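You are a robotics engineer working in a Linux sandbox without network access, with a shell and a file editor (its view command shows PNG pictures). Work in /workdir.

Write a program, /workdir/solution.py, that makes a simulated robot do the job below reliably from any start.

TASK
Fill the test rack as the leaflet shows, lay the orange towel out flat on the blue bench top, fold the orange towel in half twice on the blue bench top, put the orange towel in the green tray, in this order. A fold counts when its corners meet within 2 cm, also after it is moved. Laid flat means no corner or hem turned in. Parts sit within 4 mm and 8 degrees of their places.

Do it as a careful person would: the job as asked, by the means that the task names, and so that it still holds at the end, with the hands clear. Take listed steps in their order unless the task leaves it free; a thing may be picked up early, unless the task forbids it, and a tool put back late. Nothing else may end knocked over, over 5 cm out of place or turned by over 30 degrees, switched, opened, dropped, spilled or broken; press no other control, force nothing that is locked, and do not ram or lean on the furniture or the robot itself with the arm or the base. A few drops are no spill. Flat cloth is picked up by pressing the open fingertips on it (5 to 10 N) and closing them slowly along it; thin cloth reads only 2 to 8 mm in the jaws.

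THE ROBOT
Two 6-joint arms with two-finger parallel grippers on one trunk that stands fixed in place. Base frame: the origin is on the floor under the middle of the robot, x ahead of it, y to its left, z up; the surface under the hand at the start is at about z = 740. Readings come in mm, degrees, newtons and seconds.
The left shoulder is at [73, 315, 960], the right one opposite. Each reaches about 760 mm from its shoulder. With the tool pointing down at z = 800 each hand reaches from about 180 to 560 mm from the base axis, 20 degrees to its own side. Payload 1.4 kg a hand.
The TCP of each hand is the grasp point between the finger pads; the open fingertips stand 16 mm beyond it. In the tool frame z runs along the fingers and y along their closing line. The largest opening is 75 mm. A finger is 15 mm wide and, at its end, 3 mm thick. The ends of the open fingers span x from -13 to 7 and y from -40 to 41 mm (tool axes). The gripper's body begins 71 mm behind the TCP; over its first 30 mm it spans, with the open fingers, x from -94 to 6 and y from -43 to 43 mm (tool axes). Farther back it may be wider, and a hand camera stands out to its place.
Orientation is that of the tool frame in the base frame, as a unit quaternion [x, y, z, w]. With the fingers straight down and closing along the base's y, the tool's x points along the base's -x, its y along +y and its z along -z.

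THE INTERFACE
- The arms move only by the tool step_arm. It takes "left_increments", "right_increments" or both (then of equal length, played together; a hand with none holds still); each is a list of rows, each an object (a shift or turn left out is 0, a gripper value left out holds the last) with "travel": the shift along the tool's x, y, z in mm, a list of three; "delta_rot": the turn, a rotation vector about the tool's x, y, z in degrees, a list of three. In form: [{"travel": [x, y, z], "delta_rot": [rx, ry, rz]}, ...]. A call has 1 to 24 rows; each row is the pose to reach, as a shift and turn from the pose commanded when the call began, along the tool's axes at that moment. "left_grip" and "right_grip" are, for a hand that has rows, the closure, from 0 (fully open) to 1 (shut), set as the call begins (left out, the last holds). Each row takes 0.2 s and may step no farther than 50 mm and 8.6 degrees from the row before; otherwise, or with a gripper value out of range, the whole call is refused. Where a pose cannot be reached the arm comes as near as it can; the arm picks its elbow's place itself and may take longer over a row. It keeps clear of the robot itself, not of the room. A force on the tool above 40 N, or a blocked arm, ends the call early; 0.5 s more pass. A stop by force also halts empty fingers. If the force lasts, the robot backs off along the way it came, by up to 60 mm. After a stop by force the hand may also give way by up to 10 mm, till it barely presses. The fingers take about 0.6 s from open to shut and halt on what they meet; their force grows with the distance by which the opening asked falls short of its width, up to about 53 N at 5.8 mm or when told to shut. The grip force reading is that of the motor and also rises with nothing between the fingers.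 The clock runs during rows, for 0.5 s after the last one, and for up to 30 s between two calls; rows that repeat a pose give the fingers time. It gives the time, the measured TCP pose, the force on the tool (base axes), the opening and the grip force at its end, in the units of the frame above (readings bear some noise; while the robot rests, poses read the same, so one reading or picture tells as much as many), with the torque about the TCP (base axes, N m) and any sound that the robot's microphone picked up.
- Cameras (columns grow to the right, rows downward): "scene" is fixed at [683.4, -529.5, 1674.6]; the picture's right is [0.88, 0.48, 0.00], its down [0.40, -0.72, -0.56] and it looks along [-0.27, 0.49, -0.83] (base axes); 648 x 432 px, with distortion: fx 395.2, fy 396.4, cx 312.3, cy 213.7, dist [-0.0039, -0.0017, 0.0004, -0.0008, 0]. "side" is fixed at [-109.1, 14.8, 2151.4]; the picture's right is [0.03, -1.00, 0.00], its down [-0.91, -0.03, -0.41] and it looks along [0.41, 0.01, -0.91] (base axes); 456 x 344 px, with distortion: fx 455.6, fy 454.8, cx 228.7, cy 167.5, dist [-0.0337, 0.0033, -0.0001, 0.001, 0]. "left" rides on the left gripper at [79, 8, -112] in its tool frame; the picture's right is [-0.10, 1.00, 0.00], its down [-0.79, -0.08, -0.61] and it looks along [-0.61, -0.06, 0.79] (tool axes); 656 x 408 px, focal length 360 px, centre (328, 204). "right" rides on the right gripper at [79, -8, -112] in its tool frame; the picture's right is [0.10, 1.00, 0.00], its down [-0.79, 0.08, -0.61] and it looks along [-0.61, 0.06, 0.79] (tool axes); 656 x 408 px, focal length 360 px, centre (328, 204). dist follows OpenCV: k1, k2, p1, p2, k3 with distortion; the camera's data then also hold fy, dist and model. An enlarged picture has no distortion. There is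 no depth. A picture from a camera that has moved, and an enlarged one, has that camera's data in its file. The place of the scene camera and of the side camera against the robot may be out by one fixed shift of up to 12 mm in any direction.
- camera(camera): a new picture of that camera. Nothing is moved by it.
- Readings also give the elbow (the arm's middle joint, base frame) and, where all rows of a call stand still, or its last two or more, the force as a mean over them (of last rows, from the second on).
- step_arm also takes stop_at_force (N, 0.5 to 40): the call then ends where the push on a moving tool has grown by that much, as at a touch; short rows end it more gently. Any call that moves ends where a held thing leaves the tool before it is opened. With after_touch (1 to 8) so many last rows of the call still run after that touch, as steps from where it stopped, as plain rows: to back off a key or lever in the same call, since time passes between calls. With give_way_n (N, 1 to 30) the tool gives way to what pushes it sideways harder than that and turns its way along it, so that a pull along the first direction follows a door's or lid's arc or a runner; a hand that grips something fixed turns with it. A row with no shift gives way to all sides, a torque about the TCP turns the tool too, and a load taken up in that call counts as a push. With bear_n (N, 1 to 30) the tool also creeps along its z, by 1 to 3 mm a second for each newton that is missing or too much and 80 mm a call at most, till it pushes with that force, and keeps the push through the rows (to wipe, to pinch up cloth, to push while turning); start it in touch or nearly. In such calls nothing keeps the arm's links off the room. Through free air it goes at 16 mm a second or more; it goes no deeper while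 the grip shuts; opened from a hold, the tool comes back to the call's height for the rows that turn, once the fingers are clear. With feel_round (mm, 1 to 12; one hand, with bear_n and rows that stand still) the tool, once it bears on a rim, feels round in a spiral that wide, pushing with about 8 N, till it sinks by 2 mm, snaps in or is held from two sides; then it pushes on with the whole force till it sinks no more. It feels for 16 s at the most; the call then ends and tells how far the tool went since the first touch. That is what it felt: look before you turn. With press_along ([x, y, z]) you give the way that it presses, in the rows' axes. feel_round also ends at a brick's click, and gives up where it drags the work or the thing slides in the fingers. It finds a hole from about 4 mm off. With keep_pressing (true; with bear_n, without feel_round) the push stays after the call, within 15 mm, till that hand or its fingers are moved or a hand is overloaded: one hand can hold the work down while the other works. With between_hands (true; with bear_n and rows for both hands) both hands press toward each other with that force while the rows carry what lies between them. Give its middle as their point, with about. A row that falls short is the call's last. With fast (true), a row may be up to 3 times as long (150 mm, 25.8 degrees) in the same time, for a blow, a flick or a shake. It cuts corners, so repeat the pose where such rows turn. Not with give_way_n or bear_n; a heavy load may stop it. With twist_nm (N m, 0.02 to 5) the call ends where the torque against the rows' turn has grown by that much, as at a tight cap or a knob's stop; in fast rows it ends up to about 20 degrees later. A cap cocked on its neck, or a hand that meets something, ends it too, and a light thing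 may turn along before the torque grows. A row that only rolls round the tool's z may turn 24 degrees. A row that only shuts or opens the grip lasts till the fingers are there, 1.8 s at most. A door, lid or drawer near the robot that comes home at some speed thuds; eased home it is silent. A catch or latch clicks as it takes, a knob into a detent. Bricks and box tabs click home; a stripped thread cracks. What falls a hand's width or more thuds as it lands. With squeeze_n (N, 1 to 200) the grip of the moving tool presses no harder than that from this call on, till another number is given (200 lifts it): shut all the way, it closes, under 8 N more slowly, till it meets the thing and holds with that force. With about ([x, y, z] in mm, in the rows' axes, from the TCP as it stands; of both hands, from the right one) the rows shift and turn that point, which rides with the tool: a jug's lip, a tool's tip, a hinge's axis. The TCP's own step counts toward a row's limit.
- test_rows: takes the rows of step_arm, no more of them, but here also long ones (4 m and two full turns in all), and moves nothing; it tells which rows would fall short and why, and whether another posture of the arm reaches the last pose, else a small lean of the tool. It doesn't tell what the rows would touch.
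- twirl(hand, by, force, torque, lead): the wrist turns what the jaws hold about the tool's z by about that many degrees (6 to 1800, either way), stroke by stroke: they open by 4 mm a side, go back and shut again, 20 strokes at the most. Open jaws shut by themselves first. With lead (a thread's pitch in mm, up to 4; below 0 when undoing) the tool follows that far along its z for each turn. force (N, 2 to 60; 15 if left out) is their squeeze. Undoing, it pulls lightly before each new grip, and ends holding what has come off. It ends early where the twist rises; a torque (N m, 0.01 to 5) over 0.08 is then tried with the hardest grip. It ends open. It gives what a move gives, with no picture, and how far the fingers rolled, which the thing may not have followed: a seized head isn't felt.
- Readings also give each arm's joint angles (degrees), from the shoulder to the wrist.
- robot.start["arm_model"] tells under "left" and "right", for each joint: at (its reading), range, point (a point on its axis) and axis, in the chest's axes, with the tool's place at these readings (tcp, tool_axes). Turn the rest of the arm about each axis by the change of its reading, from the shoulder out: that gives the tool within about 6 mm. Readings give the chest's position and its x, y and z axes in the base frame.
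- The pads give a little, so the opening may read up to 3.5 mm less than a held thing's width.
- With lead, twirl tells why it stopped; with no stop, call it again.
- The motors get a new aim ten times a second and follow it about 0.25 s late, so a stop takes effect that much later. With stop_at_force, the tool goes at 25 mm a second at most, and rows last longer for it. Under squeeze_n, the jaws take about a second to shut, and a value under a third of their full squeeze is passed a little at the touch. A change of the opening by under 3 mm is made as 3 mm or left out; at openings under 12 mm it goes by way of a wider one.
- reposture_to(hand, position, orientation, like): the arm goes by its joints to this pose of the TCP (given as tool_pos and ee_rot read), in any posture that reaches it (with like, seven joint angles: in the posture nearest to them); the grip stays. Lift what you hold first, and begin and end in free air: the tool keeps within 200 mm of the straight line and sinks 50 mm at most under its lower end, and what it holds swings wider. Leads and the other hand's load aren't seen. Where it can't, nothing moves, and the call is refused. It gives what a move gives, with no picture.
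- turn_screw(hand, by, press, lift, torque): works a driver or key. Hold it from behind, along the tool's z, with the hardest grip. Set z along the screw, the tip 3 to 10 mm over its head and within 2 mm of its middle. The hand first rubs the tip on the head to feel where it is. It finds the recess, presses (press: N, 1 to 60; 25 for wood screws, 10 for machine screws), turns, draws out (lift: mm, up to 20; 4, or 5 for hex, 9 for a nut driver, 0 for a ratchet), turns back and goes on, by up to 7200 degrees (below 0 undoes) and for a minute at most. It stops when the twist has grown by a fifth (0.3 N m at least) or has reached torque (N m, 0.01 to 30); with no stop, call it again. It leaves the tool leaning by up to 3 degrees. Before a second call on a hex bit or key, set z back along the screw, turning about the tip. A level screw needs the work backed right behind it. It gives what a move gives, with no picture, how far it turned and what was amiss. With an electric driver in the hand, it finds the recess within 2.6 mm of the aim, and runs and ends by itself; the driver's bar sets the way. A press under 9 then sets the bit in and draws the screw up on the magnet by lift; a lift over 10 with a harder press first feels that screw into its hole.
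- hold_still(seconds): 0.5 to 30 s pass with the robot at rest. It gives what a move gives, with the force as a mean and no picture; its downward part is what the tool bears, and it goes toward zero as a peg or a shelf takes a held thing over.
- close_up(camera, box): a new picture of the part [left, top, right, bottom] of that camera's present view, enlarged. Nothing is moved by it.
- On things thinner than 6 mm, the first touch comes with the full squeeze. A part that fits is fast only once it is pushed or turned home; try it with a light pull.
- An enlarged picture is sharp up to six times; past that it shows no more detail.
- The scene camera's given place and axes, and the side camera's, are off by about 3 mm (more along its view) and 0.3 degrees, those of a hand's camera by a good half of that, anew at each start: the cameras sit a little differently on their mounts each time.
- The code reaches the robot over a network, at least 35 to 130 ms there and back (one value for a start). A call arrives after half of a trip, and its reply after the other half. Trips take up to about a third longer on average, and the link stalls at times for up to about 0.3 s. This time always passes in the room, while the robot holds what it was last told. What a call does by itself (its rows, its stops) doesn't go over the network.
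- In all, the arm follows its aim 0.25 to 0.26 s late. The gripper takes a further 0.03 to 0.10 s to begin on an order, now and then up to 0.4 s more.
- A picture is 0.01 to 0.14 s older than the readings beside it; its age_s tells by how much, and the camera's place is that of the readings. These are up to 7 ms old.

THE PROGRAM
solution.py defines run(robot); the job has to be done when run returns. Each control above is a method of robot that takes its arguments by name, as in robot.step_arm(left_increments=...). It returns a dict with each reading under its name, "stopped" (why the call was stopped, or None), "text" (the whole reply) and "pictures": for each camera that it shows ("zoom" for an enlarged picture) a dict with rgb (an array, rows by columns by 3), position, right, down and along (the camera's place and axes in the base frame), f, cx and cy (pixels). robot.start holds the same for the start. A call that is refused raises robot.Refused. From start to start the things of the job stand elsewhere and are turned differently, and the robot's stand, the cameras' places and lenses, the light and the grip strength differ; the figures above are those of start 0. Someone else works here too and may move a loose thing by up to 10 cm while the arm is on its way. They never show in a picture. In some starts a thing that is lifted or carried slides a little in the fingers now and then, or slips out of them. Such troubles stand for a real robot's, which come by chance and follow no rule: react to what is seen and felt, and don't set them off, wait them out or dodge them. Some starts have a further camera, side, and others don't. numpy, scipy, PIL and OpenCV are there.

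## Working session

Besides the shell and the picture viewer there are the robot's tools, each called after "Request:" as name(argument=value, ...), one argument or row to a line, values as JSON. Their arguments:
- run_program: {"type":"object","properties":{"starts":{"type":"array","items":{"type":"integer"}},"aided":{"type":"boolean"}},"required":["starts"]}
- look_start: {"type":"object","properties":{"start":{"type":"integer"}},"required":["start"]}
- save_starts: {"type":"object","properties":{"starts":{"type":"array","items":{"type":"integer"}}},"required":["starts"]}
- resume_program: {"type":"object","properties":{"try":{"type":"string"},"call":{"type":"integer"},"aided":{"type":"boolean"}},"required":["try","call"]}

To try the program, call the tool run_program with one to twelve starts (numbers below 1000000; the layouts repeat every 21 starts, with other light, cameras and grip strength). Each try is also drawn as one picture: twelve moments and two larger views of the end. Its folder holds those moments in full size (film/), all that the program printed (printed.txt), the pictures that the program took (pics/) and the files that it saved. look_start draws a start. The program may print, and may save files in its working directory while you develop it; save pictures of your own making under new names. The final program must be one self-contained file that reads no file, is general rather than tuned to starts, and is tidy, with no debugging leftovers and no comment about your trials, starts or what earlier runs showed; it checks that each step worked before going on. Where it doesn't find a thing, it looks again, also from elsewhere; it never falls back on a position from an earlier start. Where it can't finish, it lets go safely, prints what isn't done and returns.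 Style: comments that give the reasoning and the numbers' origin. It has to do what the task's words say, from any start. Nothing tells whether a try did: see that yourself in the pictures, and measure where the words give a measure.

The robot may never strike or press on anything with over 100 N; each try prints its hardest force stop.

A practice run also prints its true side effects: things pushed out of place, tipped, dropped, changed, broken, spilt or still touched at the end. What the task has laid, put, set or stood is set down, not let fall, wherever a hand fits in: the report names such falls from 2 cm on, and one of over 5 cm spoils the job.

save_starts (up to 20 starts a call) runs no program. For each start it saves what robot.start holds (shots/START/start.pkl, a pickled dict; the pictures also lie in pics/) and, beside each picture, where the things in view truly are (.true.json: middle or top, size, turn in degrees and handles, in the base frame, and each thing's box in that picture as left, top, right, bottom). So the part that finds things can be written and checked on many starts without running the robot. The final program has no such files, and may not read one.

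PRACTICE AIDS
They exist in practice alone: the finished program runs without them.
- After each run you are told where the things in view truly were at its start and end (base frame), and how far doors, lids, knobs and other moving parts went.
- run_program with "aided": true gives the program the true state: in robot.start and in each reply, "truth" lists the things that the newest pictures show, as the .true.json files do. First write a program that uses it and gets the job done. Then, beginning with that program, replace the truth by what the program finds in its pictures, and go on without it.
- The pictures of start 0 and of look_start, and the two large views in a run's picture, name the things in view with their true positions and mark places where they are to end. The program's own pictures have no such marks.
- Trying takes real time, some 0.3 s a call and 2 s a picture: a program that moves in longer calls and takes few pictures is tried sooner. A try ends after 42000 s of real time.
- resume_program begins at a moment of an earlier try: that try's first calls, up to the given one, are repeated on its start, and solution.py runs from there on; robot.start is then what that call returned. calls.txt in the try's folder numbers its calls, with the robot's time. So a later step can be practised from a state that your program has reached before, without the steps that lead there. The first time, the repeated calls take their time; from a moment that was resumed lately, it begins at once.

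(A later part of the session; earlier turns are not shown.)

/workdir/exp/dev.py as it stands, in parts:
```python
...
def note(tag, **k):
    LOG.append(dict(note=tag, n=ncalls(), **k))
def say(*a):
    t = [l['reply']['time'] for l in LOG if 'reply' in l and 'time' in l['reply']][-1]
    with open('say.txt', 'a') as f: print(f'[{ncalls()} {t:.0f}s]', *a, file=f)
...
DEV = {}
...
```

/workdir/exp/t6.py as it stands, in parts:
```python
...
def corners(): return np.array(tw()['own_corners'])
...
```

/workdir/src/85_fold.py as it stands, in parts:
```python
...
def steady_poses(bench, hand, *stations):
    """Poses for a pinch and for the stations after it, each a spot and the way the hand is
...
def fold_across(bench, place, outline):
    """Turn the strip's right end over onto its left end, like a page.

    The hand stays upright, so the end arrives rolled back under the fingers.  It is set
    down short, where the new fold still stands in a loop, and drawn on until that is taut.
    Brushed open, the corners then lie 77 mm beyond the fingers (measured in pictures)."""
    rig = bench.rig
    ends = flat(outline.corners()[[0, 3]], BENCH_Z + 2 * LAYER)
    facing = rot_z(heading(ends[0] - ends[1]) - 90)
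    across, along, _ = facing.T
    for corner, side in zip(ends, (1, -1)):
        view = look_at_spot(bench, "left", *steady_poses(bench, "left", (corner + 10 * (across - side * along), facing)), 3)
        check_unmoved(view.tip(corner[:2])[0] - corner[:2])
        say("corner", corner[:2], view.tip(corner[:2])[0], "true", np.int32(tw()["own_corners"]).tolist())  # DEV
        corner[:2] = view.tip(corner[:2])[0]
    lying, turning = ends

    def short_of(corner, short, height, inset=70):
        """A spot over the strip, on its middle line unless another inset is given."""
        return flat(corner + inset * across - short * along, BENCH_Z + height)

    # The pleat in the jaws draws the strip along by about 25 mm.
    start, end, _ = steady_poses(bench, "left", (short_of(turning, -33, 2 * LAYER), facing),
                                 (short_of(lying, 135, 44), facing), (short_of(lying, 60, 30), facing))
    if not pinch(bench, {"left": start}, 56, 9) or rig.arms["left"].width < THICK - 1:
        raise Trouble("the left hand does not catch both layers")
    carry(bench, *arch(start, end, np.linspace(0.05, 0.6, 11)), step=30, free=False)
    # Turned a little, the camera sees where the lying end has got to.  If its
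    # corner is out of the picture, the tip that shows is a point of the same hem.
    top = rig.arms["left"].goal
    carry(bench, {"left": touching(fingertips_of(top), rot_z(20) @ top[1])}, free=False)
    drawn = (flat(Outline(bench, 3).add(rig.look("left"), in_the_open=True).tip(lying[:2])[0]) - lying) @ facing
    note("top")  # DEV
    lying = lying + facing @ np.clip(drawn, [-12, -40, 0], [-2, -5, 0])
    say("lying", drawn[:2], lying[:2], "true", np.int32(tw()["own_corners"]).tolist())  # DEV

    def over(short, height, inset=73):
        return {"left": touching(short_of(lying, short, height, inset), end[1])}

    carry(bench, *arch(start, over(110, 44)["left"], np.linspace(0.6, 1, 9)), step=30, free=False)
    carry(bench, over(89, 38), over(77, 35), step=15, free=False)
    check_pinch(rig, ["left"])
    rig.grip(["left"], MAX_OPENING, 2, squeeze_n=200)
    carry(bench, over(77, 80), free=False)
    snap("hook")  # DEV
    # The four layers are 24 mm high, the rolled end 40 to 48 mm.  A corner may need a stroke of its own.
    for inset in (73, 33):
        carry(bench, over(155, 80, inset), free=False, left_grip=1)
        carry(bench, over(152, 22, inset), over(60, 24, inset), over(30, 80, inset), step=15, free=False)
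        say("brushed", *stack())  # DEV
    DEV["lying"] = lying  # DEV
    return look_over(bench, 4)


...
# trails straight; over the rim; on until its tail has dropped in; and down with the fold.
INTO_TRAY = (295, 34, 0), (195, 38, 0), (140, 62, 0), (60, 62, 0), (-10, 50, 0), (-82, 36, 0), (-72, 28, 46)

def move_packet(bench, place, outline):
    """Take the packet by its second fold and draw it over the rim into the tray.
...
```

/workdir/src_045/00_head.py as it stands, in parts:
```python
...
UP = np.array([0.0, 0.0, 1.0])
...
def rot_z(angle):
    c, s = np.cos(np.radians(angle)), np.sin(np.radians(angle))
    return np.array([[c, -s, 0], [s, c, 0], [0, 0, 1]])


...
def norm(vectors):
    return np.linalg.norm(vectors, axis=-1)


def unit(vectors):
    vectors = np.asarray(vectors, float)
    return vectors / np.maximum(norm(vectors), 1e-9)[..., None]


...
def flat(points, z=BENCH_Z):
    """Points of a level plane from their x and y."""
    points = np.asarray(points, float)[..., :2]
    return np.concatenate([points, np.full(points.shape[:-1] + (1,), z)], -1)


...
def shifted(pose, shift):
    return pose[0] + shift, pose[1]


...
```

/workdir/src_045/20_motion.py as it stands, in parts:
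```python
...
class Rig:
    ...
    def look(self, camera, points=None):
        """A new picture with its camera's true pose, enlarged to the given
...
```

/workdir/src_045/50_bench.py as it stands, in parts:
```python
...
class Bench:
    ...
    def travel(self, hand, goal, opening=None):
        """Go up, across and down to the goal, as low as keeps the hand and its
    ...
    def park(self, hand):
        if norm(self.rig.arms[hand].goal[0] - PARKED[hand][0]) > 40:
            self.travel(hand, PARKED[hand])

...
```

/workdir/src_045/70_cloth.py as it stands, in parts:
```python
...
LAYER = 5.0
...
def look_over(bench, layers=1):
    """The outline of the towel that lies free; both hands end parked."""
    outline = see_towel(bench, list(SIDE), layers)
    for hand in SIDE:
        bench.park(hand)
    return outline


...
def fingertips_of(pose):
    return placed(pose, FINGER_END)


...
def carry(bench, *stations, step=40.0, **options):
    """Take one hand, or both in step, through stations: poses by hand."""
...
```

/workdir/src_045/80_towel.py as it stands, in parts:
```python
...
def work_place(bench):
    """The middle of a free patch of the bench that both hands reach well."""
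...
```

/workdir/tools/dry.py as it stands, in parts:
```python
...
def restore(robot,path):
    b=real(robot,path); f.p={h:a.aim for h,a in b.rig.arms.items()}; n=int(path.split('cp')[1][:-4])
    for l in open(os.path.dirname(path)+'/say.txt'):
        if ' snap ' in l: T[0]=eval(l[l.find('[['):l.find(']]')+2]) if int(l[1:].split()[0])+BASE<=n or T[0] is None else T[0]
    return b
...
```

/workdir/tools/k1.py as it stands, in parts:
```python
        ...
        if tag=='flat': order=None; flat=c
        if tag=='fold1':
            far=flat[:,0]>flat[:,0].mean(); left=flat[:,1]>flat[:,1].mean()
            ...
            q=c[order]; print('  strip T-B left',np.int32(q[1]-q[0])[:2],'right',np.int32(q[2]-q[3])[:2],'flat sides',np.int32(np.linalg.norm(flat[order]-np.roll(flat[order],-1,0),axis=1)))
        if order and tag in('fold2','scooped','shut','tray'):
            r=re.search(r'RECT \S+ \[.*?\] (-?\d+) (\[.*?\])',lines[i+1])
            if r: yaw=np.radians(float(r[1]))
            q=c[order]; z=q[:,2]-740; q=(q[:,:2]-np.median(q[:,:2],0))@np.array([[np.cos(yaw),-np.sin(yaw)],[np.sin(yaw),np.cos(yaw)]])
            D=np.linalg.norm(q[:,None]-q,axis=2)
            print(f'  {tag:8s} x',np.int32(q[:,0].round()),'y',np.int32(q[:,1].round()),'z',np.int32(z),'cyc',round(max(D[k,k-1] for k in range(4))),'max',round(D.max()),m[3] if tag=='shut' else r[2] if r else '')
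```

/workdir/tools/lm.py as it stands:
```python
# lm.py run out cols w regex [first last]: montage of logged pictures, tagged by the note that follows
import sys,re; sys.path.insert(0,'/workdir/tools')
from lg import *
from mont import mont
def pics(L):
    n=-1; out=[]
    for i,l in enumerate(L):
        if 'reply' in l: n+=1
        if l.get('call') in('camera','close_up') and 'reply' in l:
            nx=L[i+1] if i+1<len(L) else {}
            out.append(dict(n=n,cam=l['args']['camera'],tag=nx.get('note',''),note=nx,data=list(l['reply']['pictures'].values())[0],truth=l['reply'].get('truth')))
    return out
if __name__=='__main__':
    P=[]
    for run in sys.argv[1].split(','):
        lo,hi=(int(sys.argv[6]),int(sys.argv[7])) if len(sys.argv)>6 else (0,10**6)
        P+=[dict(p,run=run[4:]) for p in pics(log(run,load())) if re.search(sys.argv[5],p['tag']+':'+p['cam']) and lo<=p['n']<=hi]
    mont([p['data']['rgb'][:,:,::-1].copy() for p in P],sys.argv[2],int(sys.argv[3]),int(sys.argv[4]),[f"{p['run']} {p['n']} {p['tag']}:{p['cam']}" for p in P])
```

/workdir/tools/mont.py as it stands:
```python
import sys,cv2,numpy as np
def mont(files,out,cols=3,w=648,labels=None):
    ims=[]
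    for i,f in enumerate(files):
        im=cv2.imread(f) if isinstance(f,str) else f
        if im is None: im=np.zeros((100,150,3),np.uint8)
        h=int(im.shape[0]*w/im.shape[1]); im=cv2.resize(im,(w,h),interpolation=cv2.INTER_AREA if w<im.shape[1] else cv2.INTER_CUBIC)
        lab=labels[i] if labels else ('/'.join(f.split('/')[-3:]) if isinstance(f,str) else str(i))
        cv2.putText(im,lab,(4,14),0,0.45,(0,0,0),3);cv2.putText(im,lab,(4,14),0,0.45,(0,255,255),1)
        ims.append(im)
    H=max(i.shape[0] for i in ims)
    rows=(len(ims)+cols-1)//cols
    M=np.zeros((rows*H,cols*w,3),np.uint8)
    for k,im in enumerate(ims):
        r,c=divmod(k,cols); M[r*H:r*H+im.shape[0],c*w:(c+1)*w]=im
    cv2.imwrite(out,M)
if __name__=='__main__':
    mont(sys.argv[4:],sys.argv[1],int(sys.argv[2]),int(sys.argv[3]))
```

```bash
cd /workdir/tools; sed -e "s/('fold2','scooped','shut','tray')/('shut','drawn','rim','laid','tray')/" -e "s/q=(q\[:,:2\]-np.median(q\[:,:2\],0))/q=(q[:,:2]-q[0,:2])/" -e "s/m\[3\] if tag=='shut' else/m[3] if tag!='tray' else/" -e "s/if tag=='fold1':/if tag=='tray' and 0: pass\n        if tag=='fold1':/" k1.py > k2.py; python k2.py 045 | grep -v strip | cut -c1-110 | head -70; cd ..; grep -h -E "upright|pin " runs/045_start*/say.txt | cut -c1-120
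```

```text
== 150
  shut     x [  0 -11  -6   1] y [ 0  1  6 -8] z [ 3  9 13 24] cyc 16 max 16 [74.4, 6.6]
  drawn    x [  0 -12  -7   1] y [  0   1   5 -11] z [ 3  9 13 24] cyc 18 max 18 [74.4, 5.6]
  rim      x [  0 -12  -7  -1] y [  0   2   5 -12] z [ 3  9 13 24] cyc 18 max 18 [74.4, 5.6]
  laid     x [ 0 -6 -3 -1] y [  0   3   8 -10] z [ 7 13 17 28] cyc 18 max 18 [74.4, 4.8]
  tray     x [ 0 -7 -4  0] y [ 0  2  8 -9] z [ 7 13 17 28] cyc 17 max 17 [156.7 226.6]
  laid     x [  0  -9 -54 -42] y [ 0 15 33 52] z [ 8  3  3 17] cyc 66 max 66 [74.4, 5.6]
== 151
  shut     x [  0 -10 -20 -16] y [  0   6   4 -17] z [ 3  8 13 20] cyc 23 max 24 [75.0, 7.8]
  drawn    x [  0 -11 -20 -13] y [  0   5  -3 -27] z [ 3  8 13 21] cyc 30 max 32 [75.0, 7.1]
  rim      x [  0 -10 -19 -14] y [  0   6  -6 -29] z [ 3  9 14 20] cyc 32 max 35 [75.0, 7.1]
  laid     x [  0  -9 -18 -14] y [  0   5  -6 -26] z [ 7 13 18 25] cyc 30 max 31 [75.0, 7.0]
  tray     x [  0  -9 -18 -15] y [  0   4  -6 -26] z [ 7 13 18 25] cyc 30 max 31 [161.7 221.7]
  laid     x [ 0  6 27 19] y [  0  13 190 199] z [ 3  3 19 10] cyc 200 max 200 [75.0, 4.2]
== 152
  shut     x [  0 -11  -7  -4] y [  0   5   3 -17] z [ 3  9 15 26] cyc 20 max 23 [74.7, 7.5]
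  drawn    x [  0 -12  -7  -2] y [  0   4   0 -21] z [ 3  9 16 26] cyc 22 max 27 [74.7, 7.0]
  rim      x [  0 -12  -8  -4] y [  0   4  -4 -23] z [ 3  9 16 24] cyc 23 max 28 [74.7, 7.0]
  laid     x [ 0 -8 -3  2] y [  0   6  -2 -19] z [ 7 13 20 29] cyc 19 max 27 [74.7, 6.6]
  tray     x [ 0 -8 -3  1] y [  0   6  -2 -19] z [ 7 13 20 29] cyc 19 max 27 [157.2 231.1]
== 153
  shut     x [ 0  1 -2 28] y [ 0 20 21 16] z [ 3  6 12 24] cyc 32 max 32 [75.1, 8.1]
  drawn    x [ 0 -1 -4 27] y [ 0 19 20 19] z [ 3  6 13 24] cyc 33 max 33 [75.1, 7.4]
  rim      x [ 0 -1 -4 26] y [ 0 20 21 19] z [ 3  6 13 22] cyc 32 max 32 [75.1, 7.4]
  laid     x [ 0 -4 -8 24] y [ 0 20 23 23] z [ 7  9 15 26] cyc 33 max 33 [75.1, 7.0]
  tray     x [ 0 -2 -7 25] y [ 0 20 23 22] z [ 7  9 15 26] cyc 33 max 33 [171.3 219.3]
  laid     x [ 0  6  5 34] y [  0 -29 -17 -21] z [26 27 34 40] cyc 40 max 40 [75.1, 8.5]
== 154
== 155
  shut     x [  0 -11  -5  -2] y [  0   6   5 -14] z [ 3 10 18 23] cyc 19 max 22 [75.0, 7.6]
  drawn    x [  0 -12  -2   4] y [  0   4   0 -19] z [ 3 10 18 23] cyc 20 max 28 [75.0, 7.1]
  rim      x [  0 -11  -2   4] y [  0   4  -1 -20] z [ 3 10 18 22] cyc 20 max 28 [75.0, 7.1]
  laid     x [  0 -10  -2   4] y [  0   3  -3 -19] z [ 7 15 22 27] cyc 19 max 26 [75.0, 6.7]
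  tray     x [  0 -10  -2   2] y [  0   4  -3 -19] z [ 7 15 22 27] cyc 19 max 26 [159.  220.4]
  laid     x [  0  -7 -11  -6] y [  0   5 221 220] z [ 9  3 55 57] cyc 220 max 221 [75.0, 4.1]
== 156
  shut     x [  0 -55 -56 -53] y [  0  -9 -13 -52] z [ 3  3  9 15] cyc 74 max 74 [75.0, 8.7]
  drawn    x [  0 -53 -51 -40] y [  0 -19 -27 -66] z [ 3  3  9 15] cyc 77 max 77 [75.0, 8.1]
  rim      x [  0 -53 -51 -40] y [  0 -19 -28 -66] z [ 3  3  9 15] cyc 77 max 77 [75.0, 8.1]
  laid     x [  0 -53 -50 -42] y [  0 -18 -32 -73] z [ 3  3  9 17] cyc 84 max 84 [75.0, 7.8]
  tray     x [  0 -55 -55 -56] y [  0  -5 -19 -56] z [ 3  3  9 15] cyc 79 max 79 [175.2 196.3]
== 157
  shut     x [  0 -13 -23 -18] y [ 0 -1  4 -4] z [ 3  8 12 19] cyc 18 max 23 [74.7, 9.6]
  drawn    x [  0 -12 -23 -17] y [ 0 -3  1 -7] z [ 3  8 13 19] cyc 18 max 23 [74.7, 8.1]
  rim      x [  0 -12 -23 -18] y [ 0 -3  1 -8] z [ 3  7 12 19] cyc 20 max 23 [74.7, 8.1]
  laid     x [  0 -12 -23 -22] y [ 0  0  5 -6] z [ 7 12 17 24] cyc 23 max 24 [74.7, 8.1]
  tray     x [  0 -12 -23 -22] y [ 0  2  6 -4] z [ 7 12 17 24] cyc 23 max 24 [156.6 212.5]
  laid     x [  0 136 120 123] y [  0 -70 -29 115] z [35 12  3  3] cyc 168 max 185 [74.7, 3.7]
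== 158
  shut     x [  0 -13 -13  -8] y [ 0  3 18  3] z [ 3  9 12 25] cyc 16 max 22 [74.8, 8.8]
  drawn    x [  0 -13 -13  -8] y [ 0  3 18  1] z [ 3  9 13 24] cyc 18 max 22 [74.8, 8.3]
  rim      x [  0 -12 -12  -9] y [ 0  3 17  0] z [ 3  9 13 23] cyc 17 max 21 [74.8, 8.2]
  laid     x [  0 -12 -13 -12] y [ 0  3 16 -2] z [ 7 13 17 27] cyc 18 max 21 [74.8, 7.9]
  tray     x [  0 -12 -13 -12] y [ 0  3 16 -2] z [ 7 13 17 27] cyc 18 max 21 [158.7 225.2]
  laid     x [  0 117  80  42] y [   0 -110    8   33] z [ 8 11  3 16] cyc 161 max 161 [74.8, 4.1]
== 159
  laid     x [  0 -10 -32   6] y [   0   15 -225 -292] z [14 37  3 11] cyc 292 max 307 [6.0, 74.9]
  laid     x [   0   -3 -103  -58] y [   0   22 -335 -381] z [ 9 35  3 15] cyc 385 max 407 [5.7, 5.2]
  laid     x [  0 -11  -9 161] y [   0   15 -341 -308] z [21 50 64  3] cyc 356 max 366 [5.7, 3.9]
== 160
  shut     x [ 0 -9 -7  0] y [  0   3   3 -16] z [ 3  9 15 21] cyc 20 max 21 [74.9, 6.8]
  drawn    x [ 0 -9 -6  0] y [  0   3   1 -21] z [ 3  9 15 21] cyc 23 max 26 [74.9, 6.2]
  rim      x [ 0 -9 -5 -1] y [  0   3  -1 -22] z [ 3  9 15 22] cyc 22 max 26 [74.9, 6.2]
  laid     x [ 0 -6 -4 -3] y [  0   2  -2 -25] z [ 7 13 19 25] cyc 25 max 27 [74.9, 5.7]
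  tray     x [ 0 -6 -4 -3] y [  0   2  -2 -26] z [ 7 13 19 25] cyc 26 max 28 [155. 231.]
  laid     x [  0 -34  -8   5] y [  0  32 361 346] z [ 5  3 24 16] cyc 346 max 361 [5.5, 74.9]
  laid     x [ 0 -4  0  8] y [  0  32 406 382] z [41 17 25 12] cyc 382 max 406 [5.5, 5.7]
== 161
[235 497s] pin [364.   97.8 750.7] [364.   97.8 750.7] in tray frame [-116.   420.2   18.1]
[244 512s] upright [4 3] [2 0]
[325 652s] pin [435.2  57.6 750.7] [435.4  65.6 750.7] in tray frame [-144.1  393.    18.1]
[334 668s] upright [21  0] [21  0]
[383 790s] pin [373.6  83.4 750.7] [373.7  87.3 750.7] in tray frame [-153.3  464.7   18.1]
[392 805s] upright [19  0] [19  0]
[295 618s] pin [425.4  82.3 750.7] [427.1  94.6 750.7] in tray frame [-151.4  469.8   18.1]
[304 634s] upright [29 -2] [27 -3]
[241 507s] pin [419.7  92.4 750.7] [420.7 100.3 750.7] in tray frame [-156.2  422.5   18.1]
[250 522s] upright [22  0] [19 -2]
[345 700s] pin [410.6  93.3 750.7] [411.1 103.3 750.7] in tray frame [-168.7  428.6   18.1]
[368 746s] pin [418.   89.8 750.7] [418.  105.8 750.7] in tray frame [-163.   431.2   18.1]
[392 794s] pin [418.   91.8 750.7] [418.  105.8 750.7] in tray frame [-163.   431.2   18.1]
[401 810s] upright [25  1] [24  0]
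[257 541s] pin [364.  103.8 750.7] [364.  119.8 750.7] in tray frame [-115.   445.2   18.1]
[266 557s] upright [6 6] [2 0]
[282 583s] pin [387.   81.8 750.7] [387.   89.8 750.7] in tray frame [-144.   465.2   18.1]
[291 598s] upright [18  0] [18  0]
[246 536s] pin [367.5 223.7 750.7] [367.4 229.6 750.7] in tray frame [-63.  412.   18.1]
[255 552s] upright [23 20] [11  0]
```

```bash
cd /workdir; awk '/STEP putting/{p=1} /RECT tray/{print; p=0} p' runs/045_start156/say.txt | sed -E 's/ wall [0-9]+//; s/array//g' | cut -c1-170; for s in 150 151 152 155 157 158 160; do echo == $s; awk '/STEP putting/{p=1} /snap scooped/{p=0} p' runs/045_start$s/say.txt | grep -E "press|tips" | sed -E 's/array//g' | cut -c1-100; done
```

```text
[341 692s] STEP putting the towel in the tray
[343 696s] tray [ 581. -300.  740.] 0.0 [195. 245.]
[345 700s] pin [410.6  93.3 750.7] [411.1 103.3 750.7] in tray frame [-168.7  428.6   18.1]
[346 704s]   press [('right', 13.5, 11, ([-2.5, -2.9, 13.1]))]
[347 706s] tips [[-5, -50, 5], [-3, -6, 24]] [ 0.9 -0.6  8. ]
[348 708s] tips [[-2, -33, 5], [0, -1, 26]] [ 0.1 -1.1  5.7]
[349 709s] TROUBLE a move ended early: stopped in row 3 (right hand): the force on the tool passed its limit at 40 N (the readings are from after the stop); the commanded
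[364 738s] STEP putting the towel in the tray
[366 742s] tray [ 581. -300.  740.] 0.0 [195. 245.]
[368 746s] pin [418.   89.8 750.7] [418.  105.8 750.7] in tray frame [-163.   431.2   18.1]
[369 750s]   press [('right', 13.8, 11, ([-3.5, -3.9, 10.4]))]
[370 752s] tips [[-1, -49, 5], [-1, -5, 24]] [ 0.8 -0.3  7.7]
[371 754s] tips [[0, -34, 5], [0, -3, 26]] [ 0.5 -0.9  6.5]
[372 755s] TROUBLE a move ended early: stopped in row 3 (right hand): the force on the tool passed its limit at 40 N (the readings are from after the stop); the commanded
[388 787s] STEP putting the towel in the tray
[390 790s] tray [ 581. -300.  740.] 0.0 [195. 245.]
[392 794s] pin [418.   91.8 750.7] [418.  105.8 750.7] in tray frame [-163.   431.2   18.1]
[393 798s]   press [('right', 13.6, 11, ([-3.1, -3.5, 11.8]))]
[394 800s] tips [[-4, -52, 5], [-4, -8, 24]] [ 0.9 -1.1  9.1]
[395 802s] tips [[-1, -33, 5], [-1, -1, 26]] [ 0.9 -1.   6.7]
[396 804s] tips [[1, -24, 4], [2, -4, 25]] [-2.3 -7.5 12.3]
[397 804s] snap scooped [[398, 291, 743], [345, 237, 755], [342, 276, 749], [343, 281, 743]] 0.3 w [75.0, 28.0]
[400 806s] snap shut [[399, 296, 743], [346, 244, 755], [343, 283, 749], [344, 287, 743]] 0.29 w [75.0, 8.7]
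[401 810s] upright [25  1] [24  0]
[403 814s] snap drawn [[523, 68, 743], [483, 2, 755], [472, 41, 749], [470, 49, 743]] 0.27 w [75.0, 8.1]
[405 817s] snap rim [[525, -64, 743], [485, -130, 755], [474, -92, 749], [472, -83, 743]] 0.27 w [75.0, 8.1]
[407 822s] snap laid [[538, -230, 743], [496, -303, 757], [488, -262, 749], [485, -248, 743]] 0.25 w [75.0, 7.8]
[411 829s] tray [ 594.5 -469.8  740. ] -0.9710235595703126 [196.5 251.1]
[417 837s] snap tray [[538, -228, 743], [494, -294, 755], [488, -257, 749], [485, -243, 743]] 0.28 w [75.0, 75.0]
[417 837s] RECT tray [ 573.8 -325.2] 11 [175.2 196.3] area 0.284 open 0.28 stack [[36, 27, 3], [-16, 12, 3], [-13, -1, 9], [-7, -38, 15]] cyc [79 37 14 55] max 79
== 150
[236 500s]   press [('right', 11.8, 9, ([ 0.4, -1.7,  8.9]))]
[237 502s] tips [[0, -44, 4], [0, -1, 25]] [4.6 2.6 5.1]
[238 504s] tips [[3, -35, 4], [4, -4, 25]] [ 5.  -1.2  4.9]
[239 505s] tips [[7, -21, 4], [7, -1, 25]] [ 1.5 -2.5  5.8]
== 151
[326 656s]   press [('right', 13.5, 10, ([-1.7, -2.2, 10.8]))]
[327 658s] tips [[-1, -43, 4], [0, 0, 25]] [1.8 0.1 5.4]
[328 660s] tips [[0, -30, 5], [0, 1, 26]] [ 2.9 -0.1  4.4]
[329 662s] tips [[2, -20, 4], [3, 0, 25]] [-0.6 -2.5  7.9]
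== 152
[384 794s]   press [('right', 12.6, 9, ([-1.7, -1.8, 11.9]))]
[385 795s] tips [[-6, -49, 4], [-4, -5, 24]] [-0.8 -0.1  8.3]
[386 797s] tips [[-1, -32, 5], [0, 0, 26]] [-0.3 -2.1  7. ]
[387 799s] tips [[1, -21, 4], [2, -1, 25]] [-0.7 -6.5 10.2]
== 155
[242 510s]   press [('right', 14.0, 11, ([-3.2, -2.6, 10.1]))]
[243 512s] tips [[-5, -46, 5], [0, -3, 25]] [2.4 0.7 7.1]
[244 514s] tips [[-2, -33, 5], [1, -1, 26]] [ 1.2 -1.3  6.1]
[245 516s] tips [[2, -21, 4], [5, -1, 25]] [-1.  -3.2  6.6]
== 157
[258 545s]   press [('right', 12.8, 10, ([ 0.7, -0.9, 10.6]))]
[259 546s] tips [[0, -47, 4], [1, -3, 25]] [5.7 0.4 6.7]
[260 548s] tips [[2, -35, 5], [3, -4, 26]] [ 4.9 -0.5  6.5]
[261 550s] tips [[5, -22, 4], [5, -2, 25]] [ 0.5 -5.3  8.5]
== 158
[283 586s]   press [('right', 10.2, 10, ([-1.5, -3.4, 11.3]))]
[284 588s] tips [[-1, -49, 2], [0, -5, 21]] [1.7 0.2 7.7]
[285 589s] tips [[0, -34, 2], [0, -2, 23]] [ 1.  -1.3  5. ]
[286 591s] tips [[4, -19, 2], [4, 0, 23]] [ 1.1 -0.3  3.8]
== 160
[247 540s]   press [('right', 13.5, 14, ([-4.2, -7.9,  8. ]))]
[248 541s] tips [[0, -53, 2], [0, -9, 21]] [3.3 4.9 5.4]
[249 543s] tips [[5, -37, 4], [5, -5, 24]] [2.6 1.4 1.4]
[250 545s] tips [[10, -21, 5], [9, -1, 26]] [2.2 3.1 0.7]
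```

```bash
cd /workdir/tools; python lm.py 045_start156 /workdir/v/p.png 4 400 'snap-(fold1|fold2|scooped|drawn|rim|tray)' | tail -2; python lm.py 045_start151,045_start155 /workdir/v/q.png 4 400 'snap-(fold2|shut|drawn|rim)' | tail -1
```

```text
(no output)
```

View /workdir/v/p.png

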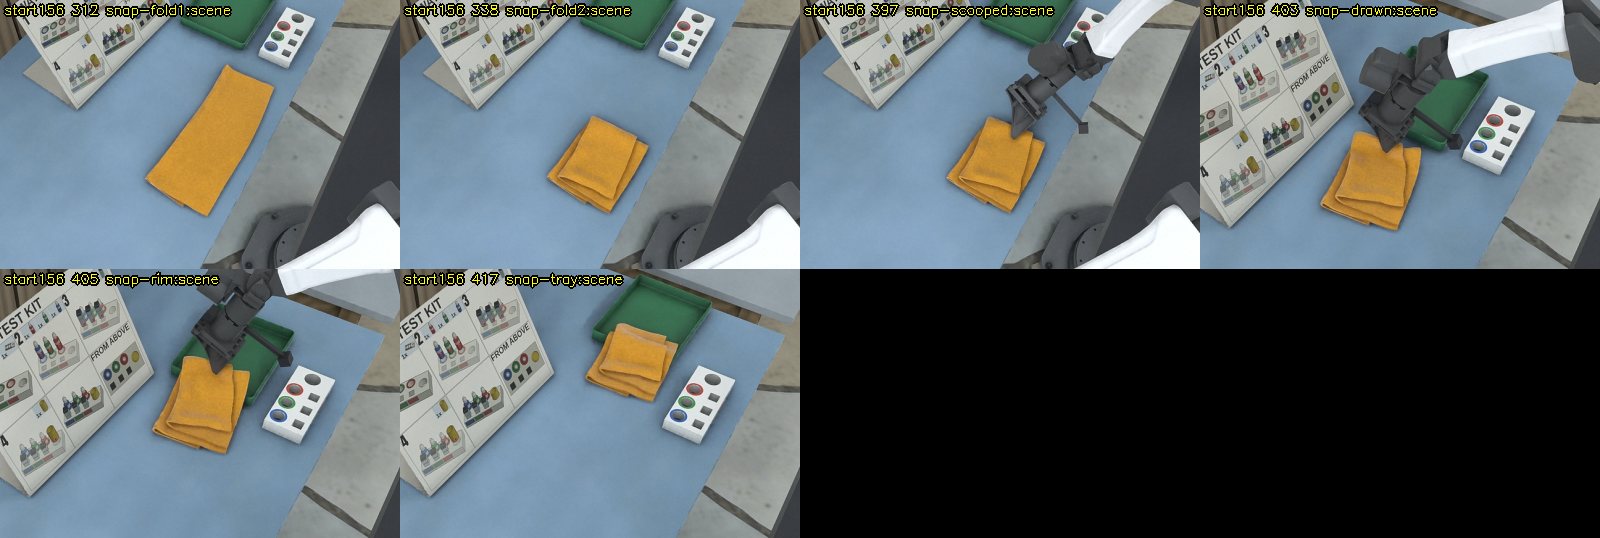

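View /workdir/v/q.png

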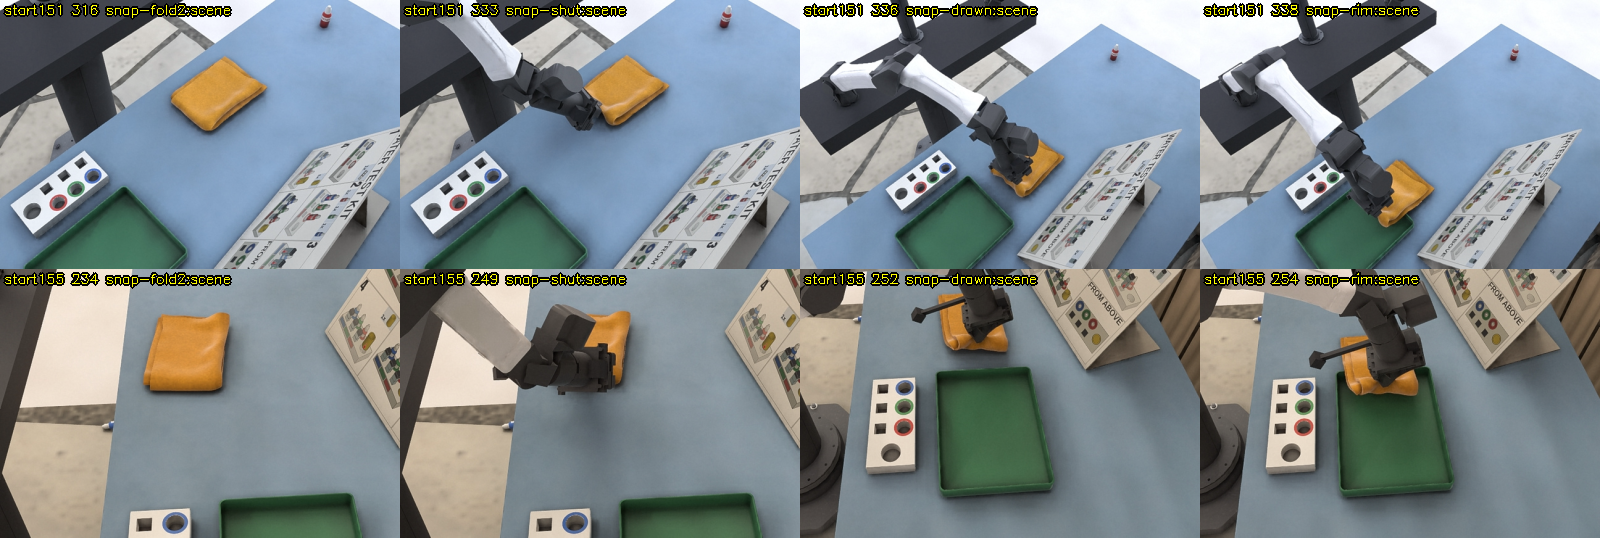

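```bash
cd /workdir/tools; python lm.py 042_start115 /workdir/v/p.png 3 530 'own|snap-(before|creased)' | tail -2; python lm.py 045_start150,045_start151,045_start152,045_start155,045_start157,045_start158,045_start160,045_start153 /workdir/v/q.png 3 530 'peek' | tail -1
```

```text
(no output)
```

View /workdir/v/p.png

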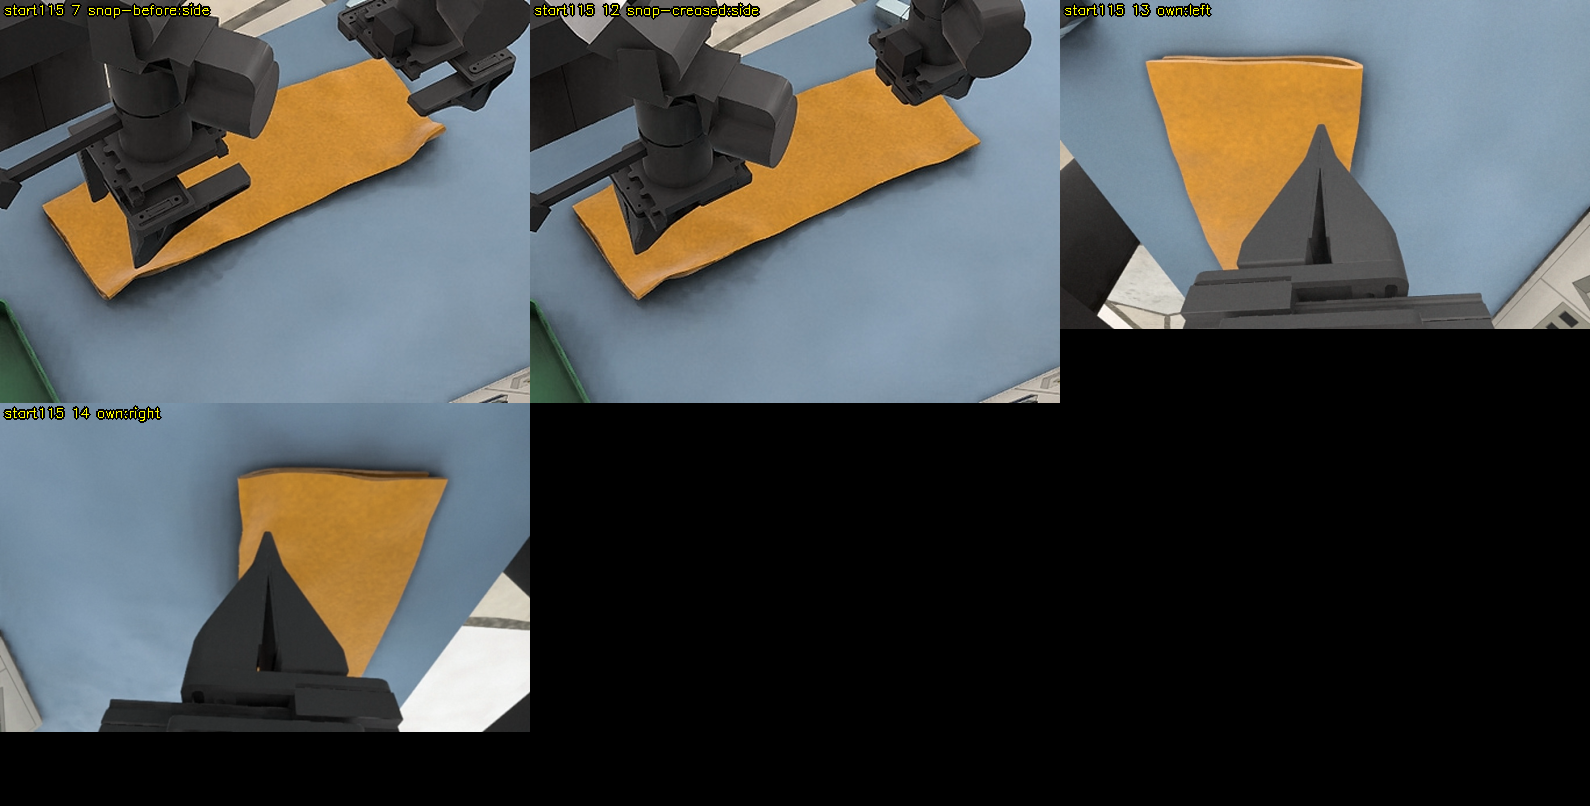

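View /workdir/v/q.png

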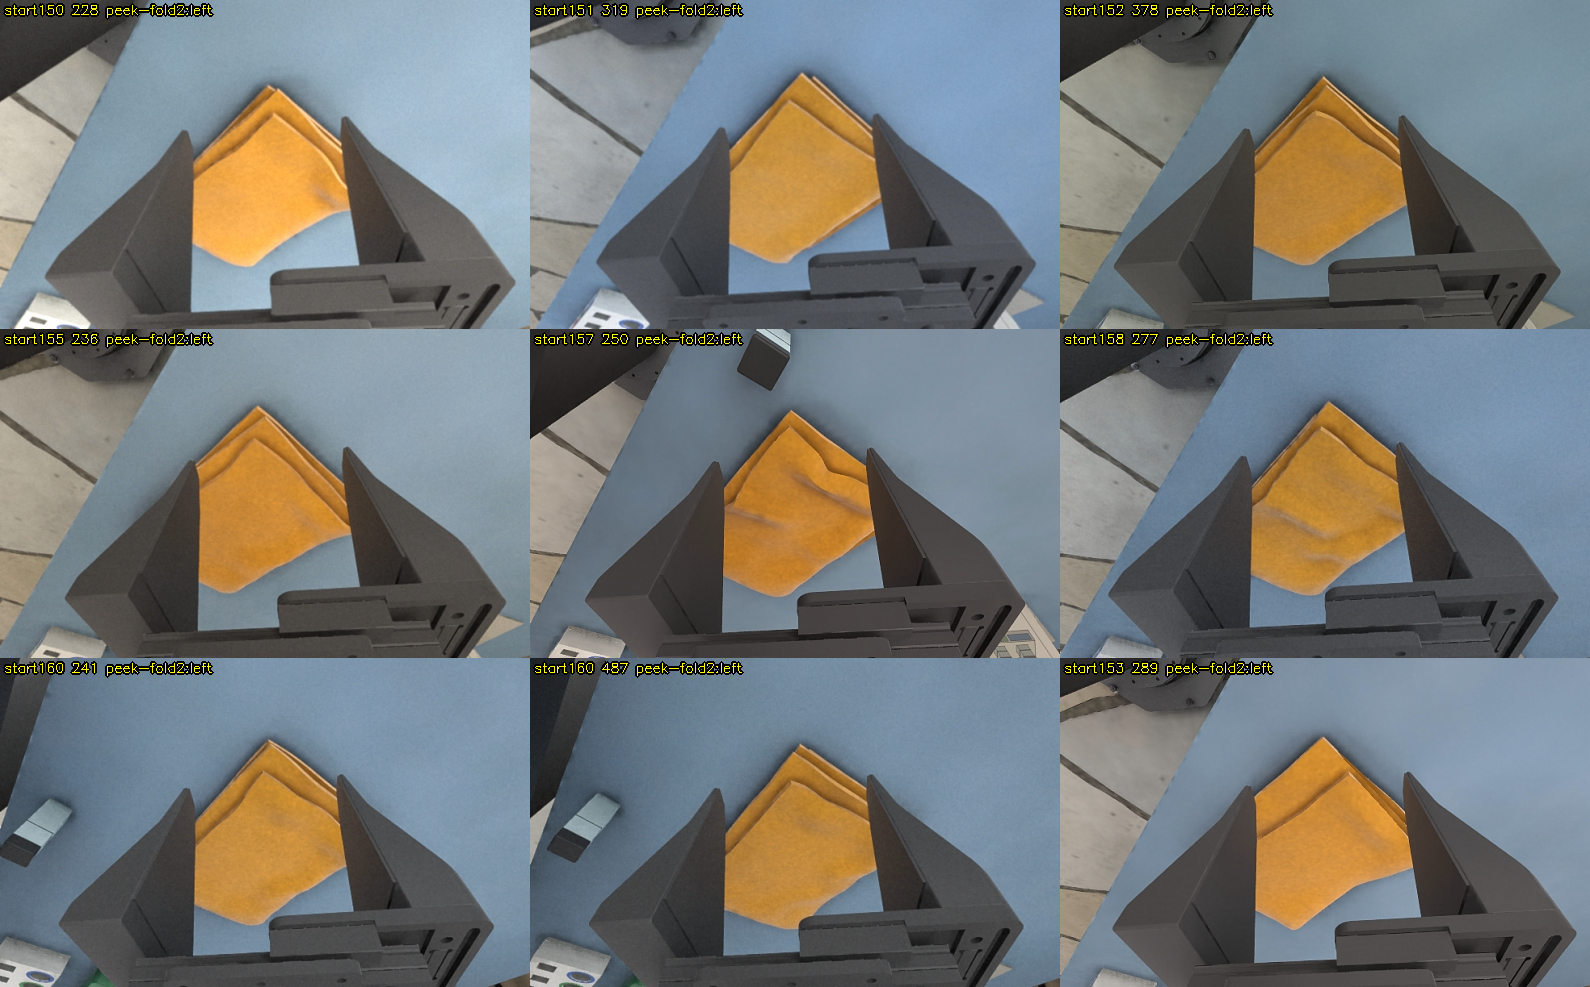

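```bash
cd /workdir; python - <<'EOF'
s=open('src/85_fold.py').read()
s=s.replace("short_of(turning, -33, 2 * LAYER)","short_of(turning, -39, 2 * LAYER)").replace("the corners then lie 77 mm","the corners then lie 83 mm")
s=s.replace("over(110, 44)","over(116, 44)").replace("over(89, 38), over(77, 35)","over(95, 38), over(83, 35)").replace("over(77, 80)","over(83, 80)")
s=s.replace("(short_of(lying, 135, 44), facing)","(short_of(lying, 141, 44), facing)")
s=s.replace("over(155, 80, inset)","over(161, 80, inset)").replace("over(152, 22, inset)","over(158, 22, inset)")
s=s.replace("(195, 38, 0), (140, 62, 0), (60, 62, 0), (-10, 50, 0)","(215, 38, 0), (150, 80, 0), (80, 80, 0), (0, 56, 0)")
open('src/85_fold.py','w').write(s)
EOF
cat > exp/x15.py <<'EOF'
ORDER = [0, 3, 2, 1]
def m(tag, cam='side'):
    rig = DEV['rig']; ref = flat(corners()[3])
    rig.look(cam, ref + np.array([(x, y, z) for x in (-40, 170) for y in (-200, 40) for z in (0, 40)])); note('snap-' + tag)
    c = corners()[ORDER]; say(tag, np.int32(c[0]).tolist(), 'x', np.int32(c - c[0])[:, 0], 'y', np.int32(c - c[0])[:, 1], 'z', np.int32(c[:, 2] - 740), 'max', round(norm(c[:, None, :2] - c[:, :2]).max()), 'wall', int(time.time() - DEV['t0']))
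def jog(bench, h, depth, opening=30, z=3, first=False):
    c = corners(); tip = flat([c[:, 0].min(), c[:, 1].max()], 740 + z); inward = unit(np.array([1., -1, 0])); say('== jog', depth, opening, tip)
    out, deep = steady_poses(bench, h, (tip - 10 * inward, rot_z(-45)), (tip + (opening / 2 - 11 + depth) * inward, rot_z(-45)))
    if first: bench.travel(h, shifted(out, 70 * UP), opening)
    carry(bench, {h: shifted(out, 30 * UP)}, {h: out}, {h: deep}, step=12, free=False, **{h + '_grip': 1 - opening / 75}); say('tip', fingertips_of(bench.rig.arms[h].pose) - tip); m('pushed')
    carry(bench, {h: out}, {h: shifted(out, 70 * UP)}, step=20, free=False); m('left'); bench.rig.look(h); note('own')
def main(robot):
    bench = restore(robot, '/workdir/runs/017_start115/cp175.pkl'); DEV['base'] = 175
    place = work_place(bench); o = look_over(bench, 2); DEV['mid'] = place + 60 * UP
    o = fold_across(bench, place, o); m('folded')
    jog(bench, 'left', 14, first=True); jog(bench, 'left', 25); jog(bench, 'left', 25, opening=14); bench.park('left')
    o = move_packet(bench, place, look_over(bench, 4)); m('tray')
EOF
./build.sh exp/t6.py exp/x15.py
```

```text
2620 solution.py
```

Request:
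resume_program(
  try="017_start115",
  call=175,
  aided=true,
)

```text
start 115: the program ran to its end; ended at 524 s after 90 calls; force stops 0; side effects: kit acidity on the floor; kit vial on the floor; kit ammonia on the floor; kit nitrite on the floor; kit vial on the floor; kit cup on the floor; picture: runs/046_start115/film.png
truly, at the start (base frame, mm): acidity test bottle middle [225.0, 126.0, 776.0], turned -117.0 degrees; sample vial middle [259.0, 460.0, 770.0], turned 159.0 degrees; ammonia test bottle middle [340.0, 409.0, 776.0], turned -32.0 degrees; sample vial middle [253.0, 317.0, 770.0], turned 8.0 degrees; nitrite test bottle middle [441.0, 515.0, 776.0], turned 59.0 degrees; sample vial middle [461.0, 207.0, 770.0], turned 161.0 degrees; sample cup middle [351.0, 296.0, 765.0], turned 107.0 degrees; orange towel middle [511.0, 342.0, 761.0], its own corners [[515.0, 373.0, 743.0], [585.0, 258.0, 743.0], [536.0, 230.0, 759.0], [428.0, 428.0, 743.0]], 29% lying open; blue bench top top [565.0, 40.0, 740.0], turned -90.0 degrees; green tray top [480.0, -300.0, 744.0], turned -90.0 degrees; test rack middle [295.0, -280.0, 754.0], turned -90.0 degrees; towel tray middle [480.0, -300.0, 755.0], turned -90.0 degrees
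truly, at the end (base frame, mm): sample vial middle [256.0, 318.0, 750.0], turned 23.0 degrees; orange towel middle [475.0, -311.0, 756.0], its own corners [[405.0, -221.0, 747.0], [411.0, -235.0, 766.0], [408.0, -219.0, 760.0], [403.0, -219.0, 753.0]], 26% lying open; blue bench top top [565.0, 40.0, 740.0], turned -90.0 degrees; green tray top [480.0, -300.0, 744.0], turned -90.0 degrees; test rack middle [295.0, -280.0, 754.0], turned -90.0 degrees; towel tray middle [480.0, -300.0, 755.0], turned -90.0 degrees
```

```bash
cd /workdir; cat runs/046_start115/say.txt | sed -E 's/array//g' | cut -c1-180; cd tools; python lm.py 046_start115 /workdir/v/p.png 3 530 'own|snap-(pushed|left)'
```

```text
[9 376s] corner [312.  291.6] [310.  289.3] true [[320, 292, 743], [309, -104, 743], [296, -103, 747], [312, 292, 748]]
[11 379s] corner [ 297.  -100.5] [ 293.5 -102.5] true [[320, 292, 743], [309, -104, 743], [296, -103, 747], [312, 292, 748]]
[12 383s]   press [('left', 14.4, 19, ([-2.3,  2.8,  6.4]))]
[13 384s]   press [('left', 19.0, 19, ([-3.6,  3.1,  9. ]))]
[14 388s]   closed [('left', 9.7, 37.3)]
[18 395s] lying [ -4.3 -19. ] [305.  270.5] true [[313, 270, 743], [328, 38, 860], [334, 20, 895], [305, 269, 748]]
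[23 404s] snap hook [[313, 270, 743], [317, 249, 761], [309, 268, 754], [305, 269, 748]] 0.27 w [75.1, 56.3] wall 442
[25 410s] brushed stack [[2, 5, 3], [-5, 4, 8], [-1, 3, 14], [5, -13, 21]] cyc [19 18  4  8] max 21
[27 417s] brushed stack [[2, 5, 3], [-6, 4, 8], [-1, 3, 14], [5, -12, 21]] cyc [18 17  5  9] max 21
[35 431s] folded [314, 272, 743] x [ 0 -9 -4  3] y [  0  -1  -2 -18] z [ 3  8 14 21] max 21 wall 524
[35 431s] == jog 14 30 [305. 272. 743.]
[38 440s] tip [ 11.4 -11.6  -0.2]
[39 440s] pushed [324, 265, 743] x [0 3 6 5] y [  0 -14 -16 -30] z [ 3 21 27 33] max 30 wall 564
[41 443s] left [318, 270, 743] x [ 0 -5 -2 -1] y [  0  -4  -6 -19] z [ 3  9 15 24] max 19 wall 580
[42 443s] == jog 25 30 [313. 270. 743.]
[43 447s] tip [ 19.5 -18.3   0.1]
[44 447s] pushed [335, 258, 743] x [ 0  8  9 17] y [  0 -19 -25 -26] z [ 3 24 32 33] max 31 wall 609
[46 450s] left [329, 265, 743] x [ 0 -4 -2  1] y [  0  -5  -6 -18] z [ 3 11 17 26] max 18 wall 627
[47 450s] == jog 25 14 [325. 265. 743.]
[48 453s] tip [ 14.1 -13.6  -0.7]
[49 453s] pushed [352, 250, 742] x [ 0 -3  2  5] y [  0  -5 -10 -24] z [ 2  5 12 18] max 25 wall 656
[51 456s] left [335, 265, 743] x [ 0 -3  2  4] y [  0  -3  -6 -21] z [ 3  8 15 21] max 21 wall 673
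[61 477s] tray [ 478.5 -338.   740. ] -89.24615174531937 [171.3 192.1]
[63 480s] tray [ 477. -302.  740.] 0.0 [191. 245.]
[65 484s] pin [363.4  70.2 750.7] [365.8  83.3 750.7] in tray frame [-106.5  410.2   18.1]
[66 487s]   press [('right', 11.0, 9, ([-1.4, -3.1,  8.6]))]
[67 488s] tips [[-10, -47, 3], [-1, -4, 24]] [2.1 1.  4.4]
[68 490s] tips [[-5, -37, 4], [1, -5, 25]] [ 3.4 -0.5  5.4]
[69 492s] tips [[1, -21, 4], [5, -2, 25]] [-0.3 -4.8  9.1]
[70 492s] snap scooped [[335, 266, 743], [339, 245, 761], [336, 259, 755], [331, 263, 748]] 0.26 w [75.1, 29.2] wall 825
[73 495s] snap shut [[337, 276, 743], [341, 255, 761], [339, 269, 755], [333, 273, 748]] 0.24 w [75.1, 7.2] wall 876
[74 499s] upright [3 1] [1 0]
[76 502s] snap drawn [[398, 73, 743], [406, 51, 761], [401, 66, 755], [395, 69, 748]] 0.23 w [75.1, 6.5] wall 1074
[78 505s] snap rim [[406, -68, 743], [412, -89, 761], [409, -75, 755], [403, -72, 748]] 0.22 w [75.1, 6.5] wall 1156
[80 511s] snap laid [[405, -221, 747], [412, -235, 766], [408, -220, 760], [404, -220, 753]] 0.24 w [75.1, 6.1] wall 1328
[84 518s] tray [ 480. -300.  740.] 0.0 [193. 245.]
[90 524s] tray [405, -221, 747] x [ 0 -2  3  6] y [  0   2   2 -14] z [ 7 13 20 26] max 18 wall 1441
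```

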